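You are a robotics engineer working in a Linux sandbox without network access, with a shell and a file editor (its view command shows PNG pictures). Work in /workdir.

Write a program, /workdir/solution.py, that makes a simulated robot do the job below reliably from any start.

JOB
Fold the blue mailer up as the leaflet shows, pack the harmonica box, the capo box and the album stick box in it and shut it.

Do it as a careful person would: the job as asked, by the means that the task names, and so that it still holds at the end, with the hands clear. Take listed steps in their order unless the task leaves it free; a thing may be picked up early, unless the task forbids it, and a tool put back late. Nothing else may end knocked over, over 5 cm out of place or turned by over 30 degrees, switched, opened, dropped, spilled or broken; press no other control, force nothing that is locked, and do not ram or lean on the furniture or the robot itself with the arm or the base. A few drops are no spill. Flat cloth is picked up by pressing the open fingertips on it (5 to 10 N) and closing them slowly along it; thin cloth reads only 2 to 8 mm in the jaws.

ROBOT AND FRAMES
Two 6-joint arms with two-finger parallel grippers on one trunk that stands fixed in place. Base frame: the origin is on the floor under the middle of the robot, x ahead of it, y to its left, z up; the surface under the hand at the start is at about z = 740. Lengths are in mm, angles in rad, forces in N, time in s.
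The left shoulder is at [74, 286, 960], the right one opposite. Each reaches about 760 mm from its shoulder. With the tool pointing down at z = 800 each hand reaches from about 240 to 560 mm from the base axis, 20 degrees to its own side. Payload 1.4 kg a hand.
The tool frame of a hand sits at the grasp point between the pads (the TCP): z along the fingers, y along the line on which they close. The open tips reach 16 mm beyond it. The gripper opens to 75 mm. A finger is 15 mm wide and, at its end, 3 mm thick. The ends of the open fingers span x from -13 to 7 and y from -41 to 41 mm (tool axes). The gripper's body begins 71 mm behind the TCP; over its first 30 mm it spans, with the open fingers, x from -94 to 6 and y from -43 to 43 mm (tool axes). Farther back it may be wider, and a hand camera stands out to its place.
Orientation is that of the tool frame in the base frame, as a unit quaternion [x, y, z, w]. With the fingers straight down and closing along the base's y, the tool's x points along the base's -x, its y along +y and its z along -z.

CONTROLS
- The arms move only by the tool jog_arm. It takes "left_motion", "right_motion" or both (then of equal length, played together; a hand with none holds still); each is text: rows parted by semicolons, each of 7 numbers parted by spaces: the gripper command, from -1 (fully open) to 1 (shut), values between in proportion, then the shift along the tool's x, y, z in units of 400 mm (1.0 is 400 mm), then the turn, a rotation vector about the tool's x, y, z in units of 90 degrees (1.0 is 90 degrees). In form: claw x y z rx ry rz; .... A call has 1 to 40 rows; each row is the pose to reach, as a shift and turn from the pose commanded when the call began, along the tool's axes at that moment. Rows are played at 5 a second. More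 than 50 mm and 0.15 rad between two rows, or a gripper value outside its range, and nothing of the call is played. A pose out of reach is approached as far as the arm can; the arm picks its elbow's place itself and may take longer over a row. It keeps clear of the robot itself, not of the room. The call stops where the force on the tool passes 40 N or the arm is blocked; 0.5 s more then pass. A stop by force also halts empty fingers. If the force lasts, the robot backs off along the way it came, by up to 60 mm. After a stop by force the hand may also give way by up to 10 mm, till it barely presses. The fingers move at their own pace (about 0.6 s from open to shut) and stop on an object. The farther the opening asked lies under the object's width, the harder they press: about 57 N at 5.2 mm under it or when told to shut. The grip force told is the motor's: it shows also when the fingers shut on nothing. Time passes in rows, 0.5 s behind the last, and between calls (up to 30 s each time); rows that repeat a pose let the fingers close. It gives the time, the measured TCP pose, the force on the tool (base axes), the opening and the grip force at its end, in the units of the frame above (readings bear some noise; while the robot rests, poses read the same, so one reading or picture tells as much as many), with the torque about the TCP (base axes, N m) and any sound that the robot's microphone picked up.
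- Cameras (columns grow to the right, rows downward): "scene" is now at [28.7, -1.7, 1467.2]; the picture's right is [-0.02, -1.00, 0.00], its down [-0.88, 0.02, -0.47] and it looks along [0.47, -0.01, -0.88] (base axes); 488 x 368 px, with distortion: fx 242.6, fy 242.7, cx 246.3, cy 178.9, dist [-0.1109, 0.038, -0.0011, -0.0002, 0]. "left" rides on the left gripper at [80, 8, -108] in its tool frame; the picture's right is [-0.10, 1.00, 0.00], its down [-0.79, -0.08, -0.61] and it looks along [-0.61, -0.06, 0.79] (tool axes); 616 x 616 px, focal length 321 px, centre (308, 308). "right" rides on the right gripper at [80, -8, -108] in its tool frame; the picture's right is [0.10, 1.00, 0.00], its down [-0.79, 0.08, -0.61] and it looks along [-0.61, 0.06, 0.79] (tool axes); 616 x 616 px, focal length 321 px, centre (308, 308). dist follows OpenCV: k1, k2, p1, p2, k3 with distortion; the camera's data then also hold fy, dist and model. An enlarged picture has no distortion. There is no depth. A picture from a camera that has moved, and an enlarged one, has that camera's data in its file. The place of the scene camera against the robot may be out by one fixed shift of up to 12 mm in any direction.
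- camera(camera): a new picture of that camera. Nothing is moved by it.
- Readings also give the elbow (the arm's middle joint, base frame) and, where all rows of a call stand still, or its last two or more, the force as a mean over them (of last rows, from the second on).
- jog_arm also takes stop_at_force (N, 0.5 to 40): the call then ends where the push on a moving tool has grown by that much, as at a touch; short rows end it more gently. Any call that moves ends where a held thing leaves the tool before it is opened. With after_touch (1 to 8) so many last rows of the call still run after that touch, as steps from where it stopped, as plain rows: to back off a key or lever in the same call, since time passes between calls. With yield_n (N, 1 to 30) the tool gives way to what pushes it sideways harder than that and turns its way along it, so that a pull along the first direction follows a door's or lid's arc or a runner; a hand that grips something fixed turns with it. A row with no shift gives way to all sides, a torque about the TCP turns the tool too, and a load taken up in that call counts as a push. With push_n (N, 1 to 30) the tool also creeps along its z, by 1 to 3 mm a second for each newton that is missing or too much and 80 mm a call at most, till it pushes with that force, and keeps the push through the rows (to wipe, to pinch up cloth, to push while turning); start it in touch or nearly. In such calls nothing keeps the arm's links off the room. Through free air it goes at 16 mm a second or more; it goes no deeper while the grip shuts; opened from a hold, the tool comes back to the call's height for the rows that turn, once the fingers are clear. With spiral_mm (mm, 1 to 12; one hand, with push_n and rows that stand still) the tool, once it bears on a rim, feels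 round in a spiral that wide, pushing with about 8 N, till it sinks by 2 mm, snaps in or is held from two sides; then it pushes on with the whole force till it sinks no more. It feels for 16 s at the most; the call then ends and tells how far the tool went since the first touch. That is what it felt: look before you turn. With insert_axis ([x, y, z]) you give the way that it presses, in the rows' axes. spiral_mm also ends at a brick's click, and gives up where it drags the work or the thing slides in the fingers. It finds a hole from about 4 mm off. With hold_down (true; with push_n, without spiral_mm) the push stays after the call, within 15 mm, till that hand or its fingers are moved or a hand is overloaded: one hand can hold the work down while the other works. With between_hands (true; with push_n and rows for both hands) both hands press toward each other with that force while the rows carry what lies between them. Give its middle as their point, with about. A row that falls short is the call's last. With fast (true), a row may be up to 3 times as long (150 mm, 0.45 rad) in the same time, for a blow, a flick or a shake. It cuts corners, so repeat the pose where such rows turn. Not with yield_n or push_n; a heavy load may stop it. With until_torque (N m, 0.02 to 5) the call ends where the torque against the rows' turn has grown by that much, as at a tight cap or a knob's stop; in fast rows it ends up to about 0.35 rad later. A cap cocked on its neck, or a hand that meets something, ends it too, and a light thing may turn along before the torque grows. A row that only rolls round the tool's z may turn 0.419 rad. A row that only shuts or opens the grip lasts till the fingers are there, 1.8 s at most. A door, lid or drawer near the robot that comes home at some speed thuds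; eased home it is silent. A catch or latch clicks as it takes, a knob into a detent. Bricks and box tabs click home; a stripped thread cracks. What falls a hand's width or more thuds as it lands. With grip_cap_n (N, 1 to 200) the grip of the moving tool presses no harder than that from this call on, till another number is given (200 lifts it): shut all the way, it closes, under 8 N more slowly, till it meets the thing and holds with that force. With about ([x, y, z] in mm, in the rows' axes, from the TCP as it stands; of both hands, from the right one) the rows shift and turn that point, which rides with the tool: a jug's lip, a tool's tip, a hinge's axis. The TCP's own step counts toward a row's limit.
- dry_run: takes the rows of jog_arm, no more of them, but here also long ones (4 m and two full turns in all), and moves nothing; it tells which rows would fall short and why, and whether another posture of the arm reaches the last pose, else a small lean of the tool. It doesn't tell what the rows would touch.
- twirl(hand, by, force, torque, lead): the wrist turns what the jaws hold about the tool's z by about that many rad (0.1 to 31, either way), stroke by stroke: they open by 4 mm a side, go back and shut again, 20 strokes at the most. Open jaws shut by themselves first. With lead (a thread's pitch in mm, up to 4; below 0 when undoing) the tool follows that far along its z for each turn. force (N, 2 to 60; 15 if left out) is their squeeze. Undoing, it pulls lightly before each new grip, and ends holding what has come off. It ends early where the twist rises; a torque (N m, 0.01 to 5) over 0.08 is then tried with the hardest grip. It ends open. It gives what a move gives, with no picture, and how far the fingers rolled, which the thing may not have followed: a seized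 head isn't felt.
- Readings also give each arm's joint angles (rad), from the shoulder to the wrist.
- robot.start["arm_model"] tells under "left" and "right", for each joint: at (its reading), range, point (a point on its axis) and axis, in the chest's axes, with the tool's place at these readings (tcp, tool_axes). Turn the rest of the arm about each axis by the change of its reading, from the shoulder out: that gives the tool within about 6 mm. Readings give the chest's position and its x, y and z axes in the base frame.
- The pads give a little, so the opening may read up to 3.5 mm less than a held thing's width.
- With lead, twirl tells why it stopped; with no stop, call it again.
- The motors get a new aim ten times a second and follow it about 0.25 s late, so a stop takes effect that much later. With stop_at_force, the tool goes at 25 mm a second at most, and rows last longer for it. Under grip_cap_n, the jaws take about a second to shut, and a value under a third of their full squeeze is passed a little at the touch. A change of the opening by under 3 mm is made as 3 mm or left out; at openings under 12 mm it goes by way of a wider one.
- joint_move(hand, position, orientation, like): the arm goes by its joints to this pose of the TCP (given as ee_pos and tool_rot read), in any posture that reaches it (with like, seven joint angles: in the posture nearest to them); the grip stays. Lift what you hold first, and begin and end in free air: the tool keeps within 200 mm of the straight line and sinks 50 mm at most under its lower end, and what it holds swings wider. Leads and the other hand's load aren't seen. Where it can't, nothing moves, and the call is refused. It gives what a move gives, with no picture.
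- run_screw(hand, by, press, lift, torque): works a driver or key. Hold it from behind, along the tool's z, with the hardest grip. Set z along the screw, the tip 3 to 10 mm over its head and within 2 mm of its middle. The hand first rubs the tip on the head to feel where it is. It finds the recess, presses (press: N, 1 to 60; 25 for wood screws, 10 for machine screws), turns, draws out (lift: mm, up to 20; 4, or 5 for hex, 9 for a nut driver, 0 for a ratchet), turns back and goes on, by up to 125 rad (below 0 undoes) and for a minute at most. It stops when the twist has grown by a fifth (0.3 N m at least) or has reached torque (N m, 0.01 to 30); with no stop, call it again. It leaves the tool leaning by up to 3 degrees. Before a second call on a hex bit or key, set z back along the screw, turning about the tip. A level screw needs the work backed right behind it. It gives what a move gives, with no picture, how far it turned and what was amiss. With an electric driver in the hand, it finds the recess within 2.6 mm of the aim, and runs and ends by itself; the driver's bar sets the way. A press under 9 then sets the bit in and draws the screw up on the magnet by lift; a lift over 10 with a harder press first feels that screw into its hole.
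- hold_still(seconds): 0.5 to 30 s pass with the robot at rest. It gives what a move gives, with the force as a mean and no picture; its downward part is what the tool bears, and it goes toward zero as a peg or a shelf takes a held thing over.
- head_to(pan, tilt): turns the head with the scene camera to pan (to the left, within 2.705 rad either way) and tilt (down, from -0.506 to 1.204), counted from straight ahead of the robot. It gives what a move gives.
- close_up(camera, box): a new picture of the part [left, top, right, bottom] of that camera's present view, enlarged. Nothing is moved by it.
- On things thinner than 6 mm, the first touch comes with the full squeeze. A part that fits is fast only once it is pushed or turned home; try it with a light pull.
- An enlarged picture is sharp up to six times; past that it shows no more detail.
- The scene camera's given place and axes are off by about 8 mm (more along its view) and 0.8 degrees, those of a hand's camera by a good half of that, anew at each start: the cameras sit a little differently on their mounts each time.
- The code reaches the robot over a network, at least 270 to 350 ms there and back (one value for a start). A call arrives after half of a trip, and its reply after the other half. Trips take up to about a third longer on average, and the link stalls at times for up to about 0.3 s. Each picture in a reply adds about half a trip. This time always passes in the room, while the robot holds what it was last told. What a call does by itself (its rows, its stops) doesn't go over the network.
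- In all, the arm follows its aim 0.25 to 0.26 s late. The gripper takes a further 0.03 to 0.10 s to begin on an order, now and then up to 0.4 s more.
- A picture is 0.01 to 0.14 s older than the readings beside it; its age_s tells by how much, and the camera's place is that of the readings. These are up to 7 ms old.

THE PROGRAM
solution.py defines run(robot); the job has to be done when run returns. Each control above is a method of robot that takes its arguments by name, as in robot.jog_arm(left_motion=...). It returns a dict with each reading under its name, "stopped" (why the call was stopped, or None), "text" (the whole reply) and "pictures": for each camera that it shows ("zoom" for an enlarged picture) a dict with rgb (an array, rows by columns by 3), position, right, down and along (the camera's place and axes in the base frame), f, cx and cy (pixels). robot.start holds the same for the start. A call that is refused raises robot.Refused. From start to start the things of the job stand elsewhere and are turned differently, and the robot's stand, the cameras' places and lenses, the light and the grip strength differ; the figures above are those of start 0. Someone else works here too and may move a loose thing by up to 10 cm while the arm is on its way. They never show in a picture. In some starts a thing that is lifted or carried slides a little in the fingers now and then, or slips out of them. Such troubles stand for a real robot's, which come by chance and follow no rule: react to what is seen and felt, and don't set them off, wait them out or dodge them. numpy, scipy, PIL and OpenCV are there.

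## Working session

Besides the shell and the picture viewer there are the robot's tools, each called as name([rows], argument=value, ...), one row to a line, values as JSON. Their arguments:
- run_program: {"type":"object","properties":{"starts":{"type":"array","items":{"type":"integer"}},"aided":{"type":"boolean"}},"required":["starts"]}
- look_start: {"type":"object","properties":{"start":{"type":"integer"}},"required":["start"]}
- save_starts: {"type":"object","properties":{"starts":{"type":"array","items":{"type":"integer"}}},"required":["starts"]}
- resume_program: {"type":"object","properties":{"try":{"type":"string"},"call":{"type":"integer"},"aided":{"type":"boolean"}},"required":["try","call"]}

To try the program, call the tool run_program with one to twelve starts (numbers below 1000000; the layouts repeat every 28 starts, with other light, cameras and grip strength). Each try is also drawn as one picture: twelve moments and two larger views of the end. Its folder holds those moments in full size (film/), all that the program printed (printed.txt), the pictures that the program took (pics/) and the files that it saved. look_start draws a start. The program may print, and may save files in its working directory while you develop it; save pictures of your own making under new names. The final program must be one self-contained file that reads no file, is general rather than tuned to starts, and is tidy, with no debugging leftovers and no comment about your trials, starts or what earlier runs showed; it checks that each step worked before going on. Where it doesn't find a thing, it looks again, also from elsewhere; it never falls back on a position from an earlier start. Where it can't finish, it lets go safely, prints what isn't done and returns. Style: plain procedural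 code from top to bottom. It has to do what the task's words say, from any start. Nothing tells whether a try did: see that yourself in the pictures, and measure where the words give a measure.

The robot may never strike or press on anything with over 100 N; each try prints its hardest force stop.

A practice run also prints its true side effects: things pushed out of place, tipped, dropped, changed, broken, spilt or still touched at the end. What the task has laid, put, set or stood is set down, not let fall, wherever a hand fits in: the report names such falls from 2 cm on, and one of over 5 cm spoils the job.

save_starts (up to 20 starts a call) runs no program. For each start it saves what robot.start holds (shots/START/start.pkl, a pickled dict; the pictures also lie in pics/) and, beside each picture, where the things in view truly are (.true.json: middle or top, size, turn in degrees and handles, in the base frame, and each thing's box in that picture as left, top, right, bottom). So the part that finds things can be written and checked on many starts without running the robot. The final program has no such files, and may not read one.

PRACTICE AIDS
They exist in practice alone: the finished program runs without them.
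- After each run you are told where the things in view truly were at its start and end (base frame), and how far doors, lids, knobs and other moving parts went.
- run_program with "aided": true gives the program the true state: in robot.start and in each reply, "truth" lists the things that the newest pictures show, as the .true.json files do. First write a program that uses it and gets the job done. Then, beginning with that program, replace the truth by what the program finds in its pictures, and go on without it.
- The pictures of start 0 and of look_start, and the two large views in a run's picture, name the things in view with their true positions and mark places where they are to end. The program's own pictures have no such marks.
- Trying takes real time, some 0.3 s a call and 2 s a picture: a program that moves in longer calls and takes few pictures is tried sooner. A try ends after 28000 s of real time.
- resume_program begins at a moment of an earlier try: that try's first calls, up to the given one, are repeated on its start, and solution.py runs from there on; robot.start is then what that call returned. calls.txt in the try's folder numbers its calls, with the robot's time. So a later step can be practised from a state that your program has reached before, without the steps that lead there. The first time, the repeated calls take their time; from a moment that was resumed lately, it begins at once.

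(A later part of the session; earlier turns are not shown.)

View /workdir/tmp/m.png

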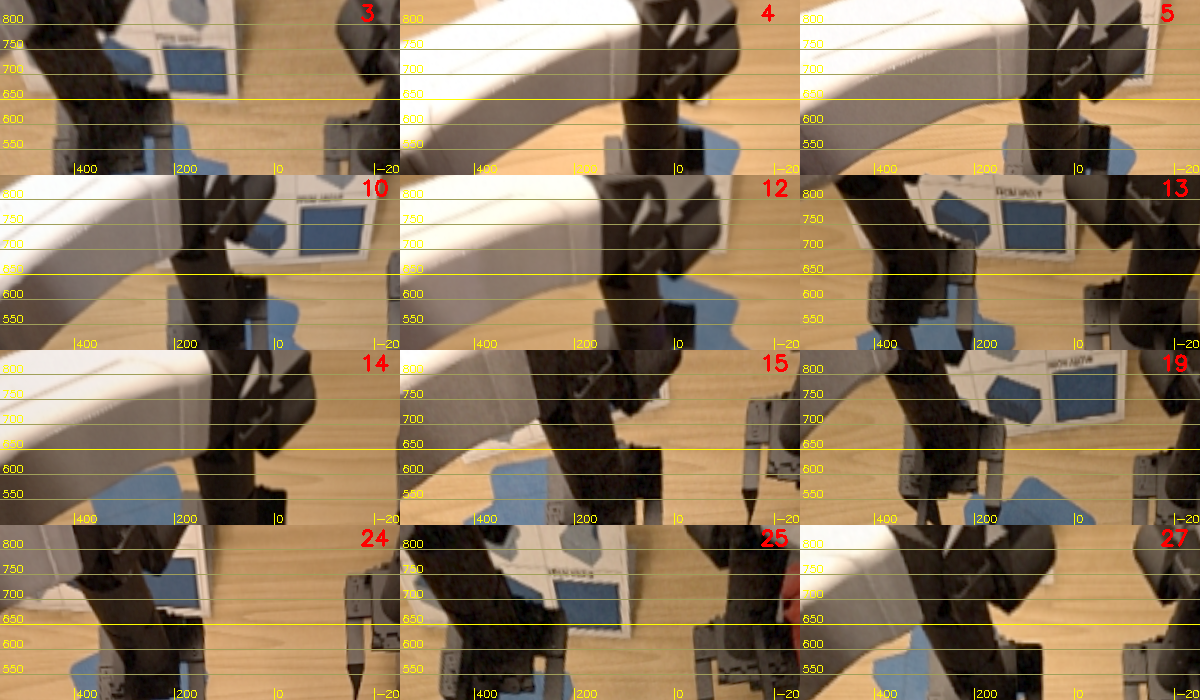

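```bash
cd /workdir; ls; wc -l src/*.py *.py; cat src/a_arm.py
```

```text
build.py
chk.py
dbg.py
e1.py
e10.py
e11.py
e12.py
e13.py
e2.py
e3.py
e4.py
e5.py
e6.py
e7.py
e8.py
e9.py
geo.py
kin.py
lib0.py
mont.py
off.py
pics
rect.py
runs
shots
solution.py
src
start0
t.py
t2.py
tmp
vis0.py
   290 src/a_arm.py
    51 src/ab_card.py
   265 src/b_see.py
    11 build.py
    91 chk.py
   122 dbg.py
    25 e1.py
    22 e10.py
    37 e11.py
     6 e12.py
    19 e13.py
    22 e2.py
    32 e3.py
    24 e4.py
    15 e5.py
    30 e6.py
    31 e7.py
    20 e8.py
    20 e9.py
    23 geo.py
    43 kin.py
   134 lib0.py
    26 mont.py
    15 off.py
    20 rect.py
   748 solution.py
    10 t.py
    52 t2.py
    53 vis0.py
  2257 total
"""Fold the blue mailer, pack the three boxes and shut it.

Lengths are in mm and angles in degrees unless a name says otherwise.  The mailer's
frame has its origin on the table under the middle of the floor panel, u to the
right along its long side, v toward its back wall and z up.
"""
import cv2
import numpy as np
from scipy.ndimage import map_coordinates
from scipy.optimize import least_squares
from scipy.spatial.transform import Rotation

TABLE = 740.0
HANDS = ("left", "right")
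JOINTS = [0, 1, 3, 4, 5, 6]
OPEN = 75.0
TIP = np.array([1.0, 0.0, 16.0])
UP = np.array([0.0, 0.0, 1.0])
STIFFNESS = np.array([80.0, 80.0, 80.0, 12.0, 12.0, 12.0])  # N m per rad
STATE = {}


class Trouble(Exception):
    """A step of the job could not be done."""


# ---------------------------------------------------------------- geometry

def unit(v):
    v = np.asarray(v, float)
    return v / np.linalg.norm(v)


def spin(vector):
    """Rotation matrix of a rotation vector in radians."""
    return cv2.Rodrigues(np.asarray(vector, float))[0]


def spin_of(matrix):
    """Rotation vector of a rotation matrix."""
    return Rotation.from_matrix(matrix).as_rotvec()


def turn(axis, degrees):
    return spin(unit(axis) * np.radians(degrees))


def sin(degrees):
    return np.sin(np.radians(degrees))


def cos(degrees):
    return np.cos(np.radians(degrees))


def axes(pointing, closing):
    """Tool axes with the fingers along `pointing` and the jaws closing along `closing`."""
    z = unit(pointing)
    y = unit(np.asarray(closing, float) - z * np.dot(closing, z))
    return np.column_stack([np.cross(y, z), y, z])


# ---------------------------------------------------------------- the arms

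def call(name, **arguments):
    reply = getattr(STATE["robot"], name)(**arguments)
    if "left_ee_pos" in reply:
        STATE["reading"] = reply
    return reply


def joints(hand):
    return np.array(STATE["reading"][hand + "_joint angles"])[JOINTS]


def opening(hand):
    return STATE["reading"][hand + "_opening"]


def set_up_arm(hand, start):
    model = start["arm_model"][hand]
    chest = np.array(start["chest position"])
    axis = np.array(model["axis"])[JOINTS]
    arm = STATE[hand] = {
        "at": np.array(model["at"])[JOINTS],
        "range": np.array(model["range"])[JOINTS],
        "point": np.array(model["point"])[JOINTS] + chest,
        "axis": axis / np.linalg.norm(axis, axis=1)[:, None],
        "tcp": np.array(model["tcp"]) + chest,
        "tool": Rotation.from_matrix(np.array(model["tool_axes"]).T).as_matrix(),
        "errors": np.zeros(18),
        "play": np.array([4, 19, 11, 13, 12, 10]) / 1000,
        "bias": np.zeros(6),
        "way": np.zeros(6),
        "grip": OPEN,
        "force": np.zeros(3),
        "lags": [],
    }
    arm["goal"] = joints(hand)
    arm["sent"] = joints(hand)


def chain(hand, q):
    """Tool pose, joint points and joint axes as the motors' readings give them."""
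    arm = STATE[hand]
    rotation, shift, points, directions = np.eye(3), np.zeros(3), [], []
    for point, axis, angle in zip(arm["point"], arm["axis"], q - arm["at"]):
        points.append(rotation @ point + shift)
        directions.append(rotation @ axis)
        step = spin(axis * angle)
        shift = shift + rotation @ (point - step @ point)
        rotation = rotation @ step
    return rotation @ arm["tcp"] + shift, rotation @ arm["tool"], np.array(points), np.array(directions)


def true_chain(hand, q, errors=None):
    """The same with the arm's calibrated joint offsets and mounting error."""
    errors = STATE[hand]["errors"] if errors is None else errors
    p, tool, points, directions = chain(hand, q + errors[:6])
    lean, foot = spin(errors[9:12]), points[0]
    return (lean @ (p - foot) + foot + errors[6:9], lean @ tool,
            (points - foot) @ lean.T + foot + errors[6:9], directions @ lean.T)


def pose(hand):
    """Where the tool is now."""
    return true_chain(hand, joints(hand))[:2]


def aim(hand):
    """Where the tool was last asked to be."""
    return true_chain(hand, STATE[hand]["goal"])[:2]


def solve(hand, p, tool, q=None, margin=0.04):
    """Joint angles for a tool pose, and by how many mm they miss it."""
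    limits = STATE[hand]["range"]
    low, high = limits[:, 0] + margin, limits[:, 1] - margin
    if q is None:
        q = np.array([0.0, 0.7, 1.2, 0.8, 1.57, 0.0])
    for _ in range(40):
        at, now, points, directions = true_chain(hand, q)
        miss = np.r_[p - at, 100 * spin_of(tool @ now.T)]
        if np.linalg.norm(miss) < 0.05:
            break
        jacobian = np.vstack([np.cross(directions, at - points).T, 100 * directions.T])
        step = np.linalg.solve(jacobian.T @ jacobian + 20 * np.eye(6), jacobian.T @ miss)
        free = ~(((q <= low) & (step < 0)) | ((q >= high) & (step > 0)))
        if not free.all():
            jacobian = jacobian * free
            step = np.linalg.solve(jacobian.T @ jacobian + 20 * np.eye(6), jacobian.T @ miss)
        if np.abs(step).max() < 1e-4:
            break
        q = np.clip(q + step * min(1, 0.4 / np.abs(step).max()), low, high)
    return q, np.linalg.norm(miss)


def swing(hand, q):
    """Go by the joints; this also tells the robot's own aim afresh."""
    arm = STATE[hand]
    p, tool = chain(hand, q)[:2]
    call("joint_move", hand=hand, position=p.tolist(),
         orientation=Rotation.from_matrix(tool).as_quat().tolist(), like=np.insert(q, 2, 0).tolist())
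    arm.update(goal=q.copy(), sent=q.copy(), way=np.zeros(6), force=np.zeros(3))


def send(rows, **options):
    """Play rows of (joint angles, opening) for one hand or both; True if all were played."""
    count = len(next(iter(rows.values())))
    for first in range(0, count, 40):
        motions = {}
        for hand, part in rows.items():
            p0, tool0 = chain(hand, STATE[hand]["sent"])[:2]
            lines = []
            for q, grip in part[first:first + 40]:
                p, tool = chain(hand, q)[:2]
                row = [1 - 2 * grip / OPEN, *(tool0.T @ (p - p0) / 400), *(spin_of(tool0.T @ tool) / (np.pi / 2))]
                lines.append(" ".join("%.5f" % x for x in row))
            motions[hand + "_motion"] = ";".join(lines)
            STATE[hand].update(sent=q, grip=grip)
        reply = call("jog_arm", **motions, **options)
        if reply["stopped"] or "out of reach" in reply["text"]:
            for hand in rows:
                swing(hand, joints(hand))
            return False
    return True


def strain(hand, q, force):
    """How far the joints' aims must lie beyond them for the fingertips to give this force."""
    if not force.any():
        return np.zeros(6)
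    p, tool, points, directions = true_chain(hand, q)
    return np.cross(directions, p + tool @ TIP - points) @ force / 1000 / STIFFNESS


def play(paths, rest=2, **options):
    """Follow paths of (joint angles, opening, force), leading each joint by its friction play."""
    aims = {}
    for hand, path in paths.items():
        arm = STATE[hand]
        aims[hand] = [(arm["sent"], arm["grip"])]
        for q, grip, force in path:
            way = np.clip(arm["way"] + (q - arm["goal"]) / 0.002, -1, 1)
            led = q + strain(hand, q, force) + way * arm["play"] + arm["bias"]
            aims[hand].append((np.clip(led, arm["range"][:, 0] + 0.01, arm["range"][:, 1] - 0.01), grip))
            arm.update(goal=q, way=way, force=force)
    rows = {hand: [] for hand in paths}
    for k in range(1, len(next(iter(aims.values())))):
        parts = 1
        for hand in paths:
            (p0, tool0), (p1, tool1) = (chain(hand, aims[hand][i][0])[:2] for i in (k - 1, k))
            need = max(np.linalg.norm(p1 - p0) / 46, np.linalg.norm(spin_of(tool0.T @ tool1)) / 0.14)
            parts = max(parts, int(np.ceil(need)))
        for hand in paths:
            (q0, _), (q1, grip) = aims[hand][k - 1:k + 1]
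            rows[hand] += [(q0 + (q1 - q0) * (i + 1) / parts, grip) for i in range(parts)]
    return send({hand: part + part[-1:] * rest for hand, part in rows.items()}, **options)


def move(left=None, right=None, step=35.0, rest=2, **options):
    """Go in straight lines through waypoints (place, axes, opening, force); None keeps a value."""
    ways = {hand: way if isinstance(way, list) else [way]
            for hand, way in zip(HANDS, (left, right)) if way is not None}
    last = {hand: (*aim(hand), STATE[hand]["grip"], STATE[hand]["force"]) for hand in ways}
    angles = {hand: STATE[hand]["goal"] for hand in ways}
    paths = {hand: [] for hand in ways}
    for k in range(max(len(way) for way in ways.values())):
        ahead, count = {}, 1
        for hand, way in ways.items():
            given = (*way[min(k, len(way) - 1)], None, None, None)
            ahead[hand] = [old if new is None else new for old, new in zip(last[hand], given)]
            shift = np.linalg.norm(ahead[hand][0] - last[hand][0])
            twist = np.linalg.norm(spin_of(last[hand][1].T @ ahead[hand][1]))
            press = np.linalg.norm(ahead[hand][3] - last[hand][3])
            count = max(count, int(np.ceil(max(shift / step, twist / 0.115, press / 4) - 0.02)))
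        for hand in ways:
            (p0, tool0, _, force0), (p1, tool1, grip, force1) = last[hand], ahead[hand]
            twist = spin_of(tool0.T @ tool1)
            for share in np.arange(1, count + 1) / count:
                angles[hand], miss = solve(hand, p0 + (p1 - p0) * share, tool0 @ spin(twist * share), angles[hand])
                STATE["miss"] = max(STATE.get("miss", 0), miss)
                paths[hand].append((angles[hand], min(grip, OPEN), force0 + (force1 - force0) * share))
        last = ahead
    return play(paths, rest, **options)


def travel(left=None, right=None, rest=2):
    """Go by the joints to (joint angles, opening), both hands together."""
    goals = {hand: goal for hand, goal in zip(HANDS, (left, right)) if goal is not None}
    count = 1 + int(max(np.abs(q - STATE[hand]["goal"]).max() for hand, (q, _) in goals.items()) / 0.09)
    return play({hand: [(STATE[hand]["goal"] + (q - STATE[hand]["goal"]) * (i + 1) / count, grip, np.zeros(3))
                        for i in range(count)] for hand, (q, grip) in goals.items()}, rest)


def settle(*hands, within=1.0, tries=3):
    """In free air, work off what the tools still lack of their aims."""
    for _ in range(tries):
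        rows = {}
        for hand in hands:
            arm = STATE[hand]
            (p, tool), (p_aim, tool_aim) = pose(hand), aim(hand)
            if np.linalg.norm(p - p_aim) < within and np.linalg.norm(spin_of(tool.T @ tool_aim)) < 0.02 * within:
                continue
            lack = arm["goal"] - joints(hand)
            way = np.where(np.abs(lack) > 0.0012, np.sign(lack), arm["way"])
            onward = way * arm["way"] > 0.5
            led = np.where(onward, arm["sent"] + lack * (np.abs(lack) > 0.0012),
                           arm["goal"] + 0.9 * way * arm["play"] + arm["bias"])
            arm["way"] = way
            rows[hand] = [(np.clip(led, arm["range"][:, 0] + 0.01, arm["range"][:, 1] - 0.01), arm["grip"])] * 2
        if not rows:
            return
        send(rows)


def note_lag(hand):
    """Learn the joints' friction play from where a free move has come to rest."""
    arm = STATE[hand]
    arm["lags"].append((arm["way"].copy(), arm["sent"] - joints(hand)))
    way, lag = (np.array(column) for column in zip(*arm["lags"]))
    for j in range(6):
        used = np.abs(way[:, j]) > 0.99
        rows = np.vstack([np.column_stack([way[used, j], np.ones(used.sum())]), [[0.5, 0], [0, 0.7]]])
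        fit = np.linalg.lstsq(rows, np.r_[lag[used, j], 0.5 * arm["play"][j], 0], rcond=None)[0]
        arm["play"][j], arm["bias"][j] = np.clip(fit, [0, -0.012], [0.04, 0.012])


def park_angles(hand):
    return np.array([-0.65, 0.15, 1.6, 1.3, 1.57, -0.5])
```

```bash
cd /workdir; cat src/ab_card.py; cat dbg.py; cat build.py
```

```text
# ---------------------------------------------------------------- the mailer

CARD = 2.8
SIDE_OF = {"left": -1, "right": 1}


def card_panels():
    """Each panel's parent, a point on its crease, the way out from it and its outline on the flat blank."""
    panels = {
        "floor": (None, None, None, [(-103.3, -59), (103.3, -59), (103.3, 59), (-103.3, 59)]),
        "front": ("floor", (0, -59), (0, -1), [(-100.5, -131.8), (100.5, -131.8), (100.5, -59), (-100.5, -59)]),
        "back": ("floor", (0, 59), (0, 1), [(-100.5, 59), (100.5, 59), (100.5, 131.8), (-100.5, 131.8)]),
        "lid": ("back", (0, 131.8), (0, 1), [(-92.3, 131.8), (92.3, 131.8), (92.3, 245.5), (-92.3, 245.5)]),
        "flap": ("lid", (0, 245.5), (0, 1), [(-87.2, 245.5), (87.2, 245.5), (87.2, 289), (81, 304.5), (65, 310.9),
                                             (-65, 310.9), (-81, 304.5), (-87.2, 289)]),
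    }
    for side, s in SIDE_OF.items():
        def mirrored(outline, t=1):
            return [(s * u, t * v) for u, v in outline][::s * t]

        ear = [(100, 62), (151, 62), (154.4, 66), (154.4, 114.2), (130, 127.9), (100, 130)]
        wing = [(92.1, 133.5), (110, 137.8), (125.8, 146.5), (135.9, 155.2), (145.6, 166.6), (155, 181.6), (155, 215.7),
                (92.1, 238.4)]
        panels.update({
            side + " front ear": ("front", (s * 100, -95), (s, 0), mirrored(ear, -1)),
            side + " back ear": ("back", (s * 100, 95), (s, 0), mirrored(ear)),
            side + " outer": ("floor", (s * 103.3, 0), (s, 0),
                              mirrored([(103.3, -60.2), (176.4, -60.2), (176.4, 60.2), (103.3, 60.2)])),
            side + " top": (side + " outer", (s * 176.4, 0), (s, 0),
                            mirrored([(176.4, -56.3), (183.2, -56), (183.2, 56), (176.4, 56.3)])),
            side + " inner": (side + " top", (s * 183.2, 0), (s, 0),
                              mirrored([(183.2, -56), (253.3, -53), (253.3, 53), (183.2, 56)])),
            side + " wing": ("lid", (s * 92.1, 190), (s, 0), mirrored(wing)),
        })
    return panels


PANELS = card_panels()


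def folded(name, points, folds):
    """Where points (u, v, height over the mid-plane) of a panel of the flat blank lie with these folds made."""
    points = np.asarray(points, float)
    while name != "floor":
        parent, crease, out, _ = PANELS[name]
        crease = np.array([*crease, 0.0])
        points = (points - crease) @ turn([out[1], -out[0], 0], folds.get(name, 0.0)).T + crease
        name = parent
    return points + CARD / 2 * UP


# ======== practice only
import pickle, base64, zlib, traceback, time
np.set_printoptions(precision=1, suppress=True, linewidth=220)
DBG = {'n': 0, 'out': [], 'truth': {}, 'log': [], 'views': []}
_call = call
def say(*a):
    DBG['out'].append(f"[{DBG['n']}] " + ' '.join(('%.1f' % x if isinstance(x, (float, np.floating)) else str(x)) for x in a))
def call(name, **kw):
    r = _call(name, **kw); DBG['n'] += 1
    if r.get('truth'): DBG['truth'] = {t['name']: t for t in r['truth']}
    for l in r['text'].split('\n'):
        if not l.startswith(('left_', 'right_', 'chest', 'head', 'clock', 'taken', 'left joints', 'right joints','stops so far')) and name not in ('close_up', 'camera'): say('  >>', l[:200])
    if r.get('stopped'): say('  >> STOP', r['stopped'])
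    DBG['log'].append((DBG['n'], name, {h: (joints(h), STATE[h]['sent'], STATE[h]['goal'], opening(h)) for h in HANDS if h in STATE}, r.get('truth'), STATE.get('mailer')))
    return r
_scene_view, _hand_view = scene_view, hand_view
def keep(v):
    ok, b = cv2.imencode('.png', v['rgb'])
    DBG['views'].append(dict({k: x for k, x in v.items() if k != 'rgb'}, png=b, n=DBG['n'], truth=dict(DBG['truth']), mailer=np.array(STATE.get('mailer', 0)), folds=dict(STATE.get('folds', {})), arms={h: (true_chain(h, joints(h)), opening(h)) for h in HANDS}))
    return v
def scene_view(points=None): return keep(_scene_view(points))
def hand_view(hand): return keep(_hand_view(hand))
def local(p):
    x, y, yaw = STATE['mailer']; return (np.asarray(p, float) - [x, y, TABLE]) @ turn(UP, yaw)
def true_mailer():
    T = DBG['truth']
    if 'blue mailer' not in T: return None
    b = T['blue mailer']; m = np.array([b['centre'][0], b['centre'][1], b['yaw']])
    if 'true0' not in STATE: STATE['true0'] = (m, np.array(STATE['mailer']))
    t0, m0 = STATE['true0']
    d = turn(UP, m0[2] - t0[2])[:2, :2] @ (m[:2] - t0[:2])
    return np.r_[m0[:2] + d, m0[2] + m[2] - t0[2]]
def ang(only=None):
    T = DBG['truth']; s = ' '.join(f"{k}={t['now']:.0f}" for k, t in sorted((''.join(w[0] for w in n[12:].split()), t) for n, t in T.items() if 'now' in t) if abs(t['now']) > 0.5 and (only is None or k in only))
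    m = true_mailer()
    if m is not None:
        b = T['blue mailer']; d = np.r_[local([m[0], m[1], 0])[:2], m[2] - STATE['mailer'][2]]
        if np.abs(d).max() > 1.4 or b['tilt']: s += f" | off {d.round().astype(int)} tilt {b['tilt']} z{b['centre'][2]:.0f}"
    return s
def tip(h):
    p, R = pose(h); return local(p + R @ TIP)
def rp(h, *tag):
    p, R = pose(h); pa, Ra = aim(h); r = STATE['reading']
    F = np.array(r.get(h + '_mean force', r[h + '_ft_force'])) @ turn(UP, STATE['mailer'][2])
    m = STATE.pop('miss', 0)
    say(*tag, h[0], 'tip', tip(h), 'err', local(p + R @ TIP) - local(pa + Ra @ TIP), 'F', F.round().astype(int), f"op {opening(h):.0f}", ('MISS %.0f' % m) if m > 1 else '', '|', ang())
def mark(name):
    st = {k: v for k, v in STATE.items() if k not in ('robot', 'reading')}
    st['scene'] = {k: v for k, v in st['scene'].items() if k != 'rgb'}
    pickle.dump((DBG['n'], st), open(f'mark_{name}.pkl', 'wb')); say('MARK', name)
def snap(u=0, v=0, z=30, r=130):
    return scene_view(place([[u + a * r, v + b * r * .7, z] for a in (-1, 1) for b in (-1, 1)]))
def run(robot):
    try:
        if RESUME:
            DBG['n'], st = pickle.loads(zlib.decompress(base64.b64decode(RESUME)))
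            STATE.clear(); STATE.update(st); STATE.update(robot=robot, reading=robot.start)
            for h in HANDS: STATE[h].setdefault('force',np.zeros(3))
            if 'left_ee_pos' not in robot.start: call('hold_still', seconds=0.5)
        else:
            begin(robot)
        experiment()
    except BaseException:
        say(traceback.format_exc()); print(traceback.format_exc()[-600:])
    finally:
        open('out.txt', 'w').write('\n'.join(DBG['out']) + '\n')
        pickle.dump((DBG['log'], DBG['views']), open('log.pkl', 'wb'))
def T(u,v,z,zd,yd,g=0,f=0,F=(0,0,0)):
    R=axes(heading(zd),heading(yd)); return (place([u,v,z])-R@(TIP+[0,f*(g/2+1),0]),R,g,heading(F))
def ftip(h,f):
    p,R=pose(h); return local(p+R@(TIP+[0,f*(opening(h)/2+1),0]))
def Q(h,t): 
    q,m=solve(h,*t[:2])
    if m>1: say('UNREACH',h,m,q)
    return (q,t[2])
def upd():
    m=true_mailer()
    if m is not None: STATE['mailer']=m
def E(hinge,out,sign,r,a,tilt,g=40,push=0,up=0,f=None):
    out=np.array(out,float); rad=out*cos(a)+UP*sin(a); tan=-out*sin(a)+UP*cos(a)
    p=np.array(hinge,float)+rad*r
    return T(*p,-out*sin(tilt)-UP*cos(tilt),sign*out,g,sign if f is None else f,-push*rad+up*tan)
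def now(n): return DBG['truth'].get('blue mailer '+n,{}).get('now',-99)
def hold(h,u,v,zr,yd,N=18):
    move(**{h:T(u,v,40,zr,yd)}); move(**{h:T(u,v,10,zr,yd)}); settle(h); move(**{h:[T(u,v,2,zr,yd),T(u,v,2,zr,yd,F=(0,0,-N))]}); rp(h,'hold')
def P(foot,out,sign,a,gap,g,N=0):
    out=np.array(out,float); rad=out*cos(a)+UP*sin(a); tan=-out*sin(a)+UP*cos(a)
    return T(*(np.array(foot,float)+rad*gap/2),-tan,sign*out,g,0,(0,0,-N))
def flipx(h,edge,out,sign,N,cap,angles,gap=75,clear=3):
    upd(); out=np.array(out,float); foot=np.array([*edge,2.8])+out*(clear-gap)
    travel(**{h:Q(h,P(foot+[0,0,90],out,sign,-2.4,gap,gap))})
    move(**{h:P(foot+[0,0,8],out,sign,-2.4,gap,gap)}); settle(h)
    move(**{h:[P(foot,out,sign,-2.4,gap,gap),P(foot,out,sign,-2.4,gap,gap,N)]},step=4); rp(h,'== down',ftip(h,1),ftip(h,-1))
    foot=foot+out*clear/2; gap-=clear
    move(**{h:P(foot,out,sign,-2.4,gap,0,N)},rest=8,grip_cap_n=cap); rp(h,'shut',ftip(h,1),ftip(h,-1))
    for a in angles:
        move(**{h:P(foot,out,sign,a,gap,0,N)},step=2); rp(h,a,ftip(h,1),ftip(h,-1),STATE['reading'][h+'_moment']@turn(UP,STATE['mailer'][2])*100)
        if opening(h)<gap-14: break
    snap(*foot[:2],20,110)
    move(**{h:P(foot,out,sign,max(a-33,-2.4),gap,0,N)},step=4)
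    move(**{h:P(foot,out,sign,max(a-33,-2.4),gap,75,0)},rest=4,grip_cap_n=200); rp(h,'open')
    move(**{h:P(foot+[0,0,70],out,sign,max(a-33,-2.4),gap,75,0)}); rp(h,'off')
def tool(az,tilt,roll):
    z=np.array([cos(az)*sin(tilt),sin(az)*sin(tilt),-cos(tilt)]); y=np.array([-sin(az),cos(az),0])
    return z,turn(z,roll)@y
def W(p,o,g=0,f=0,F=(0,0,0)): return T(*p,*tool(*o),g,f,F)
def park(*hs): travel(**{h:(park_angles(h),0.) for h in hs})
def holdx(h,p,o,N=22,g=0,via=90):
    travel(**{h:Q(h,W((*p,via),o,g))}); move(**{h:W((*p,12),o,g)}); settle(h)
    move(**{h:[W((*p,3),o,g),W((*p,3),o,g,F=(0,0,-N))]}); rp(h,'hold')
def lift(h,dz=80):
    p,R=aim(h); move(**{h:[(p,R,None,np.zeros(3)),(p+dz*UP,)]})
def dragx(h,p,o,to,N=7,g=75):
    upd(); holdx(h,p,o,N,g); m0=np.array(STATE['mailer']); to=np.array([to[0],to[1],to[2]-90.])
    way=[]; last=place((*p,3))
    for s in np.linspace(0,1,7)[1:]:
        STATE['mailer']=m0+(to-m0)*s; w=W((*p,3),o,g); now_=place((*p,3))
        way.append((*w[:3],N*(0.5*unit(now_-last)-UP))); last=now_
    way.append((*w[:3],-N*UP))
    move(**{h:way},step=12); rp(h,'dragged',np.degrees(spin_of(pose(h)[1]@aim(h)[1].T)))
import sys,glob,pickle,zlib,base64
src=''.join(open(f).read() for f in sorted(glob.glob('/workdir/src/*.py')))
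if len(sys.argv)>1 and sys.argv[1]!='final':
    res='None'
    if len(sys.argv)>2:
        d=glob.glob(f'/workdir/runs/{sys.argv[2]}*')[0]
        b=open(f'{d}/mark_{sys.argv[3]}.pkl','rb').read()
        res=repr(base64.b64encode(zlib.compress(b)).decode()); print('try',d.split('/')[-1],'call',pickle.loads(b)[0])
    src+=open('/workdir/dbg.py').read()+f'RESUME={res}\n'+open(sys.argv[1]).read()
open('/workdir/solution.py','w').write(src)
compile(src,'solution.py','exec')
```

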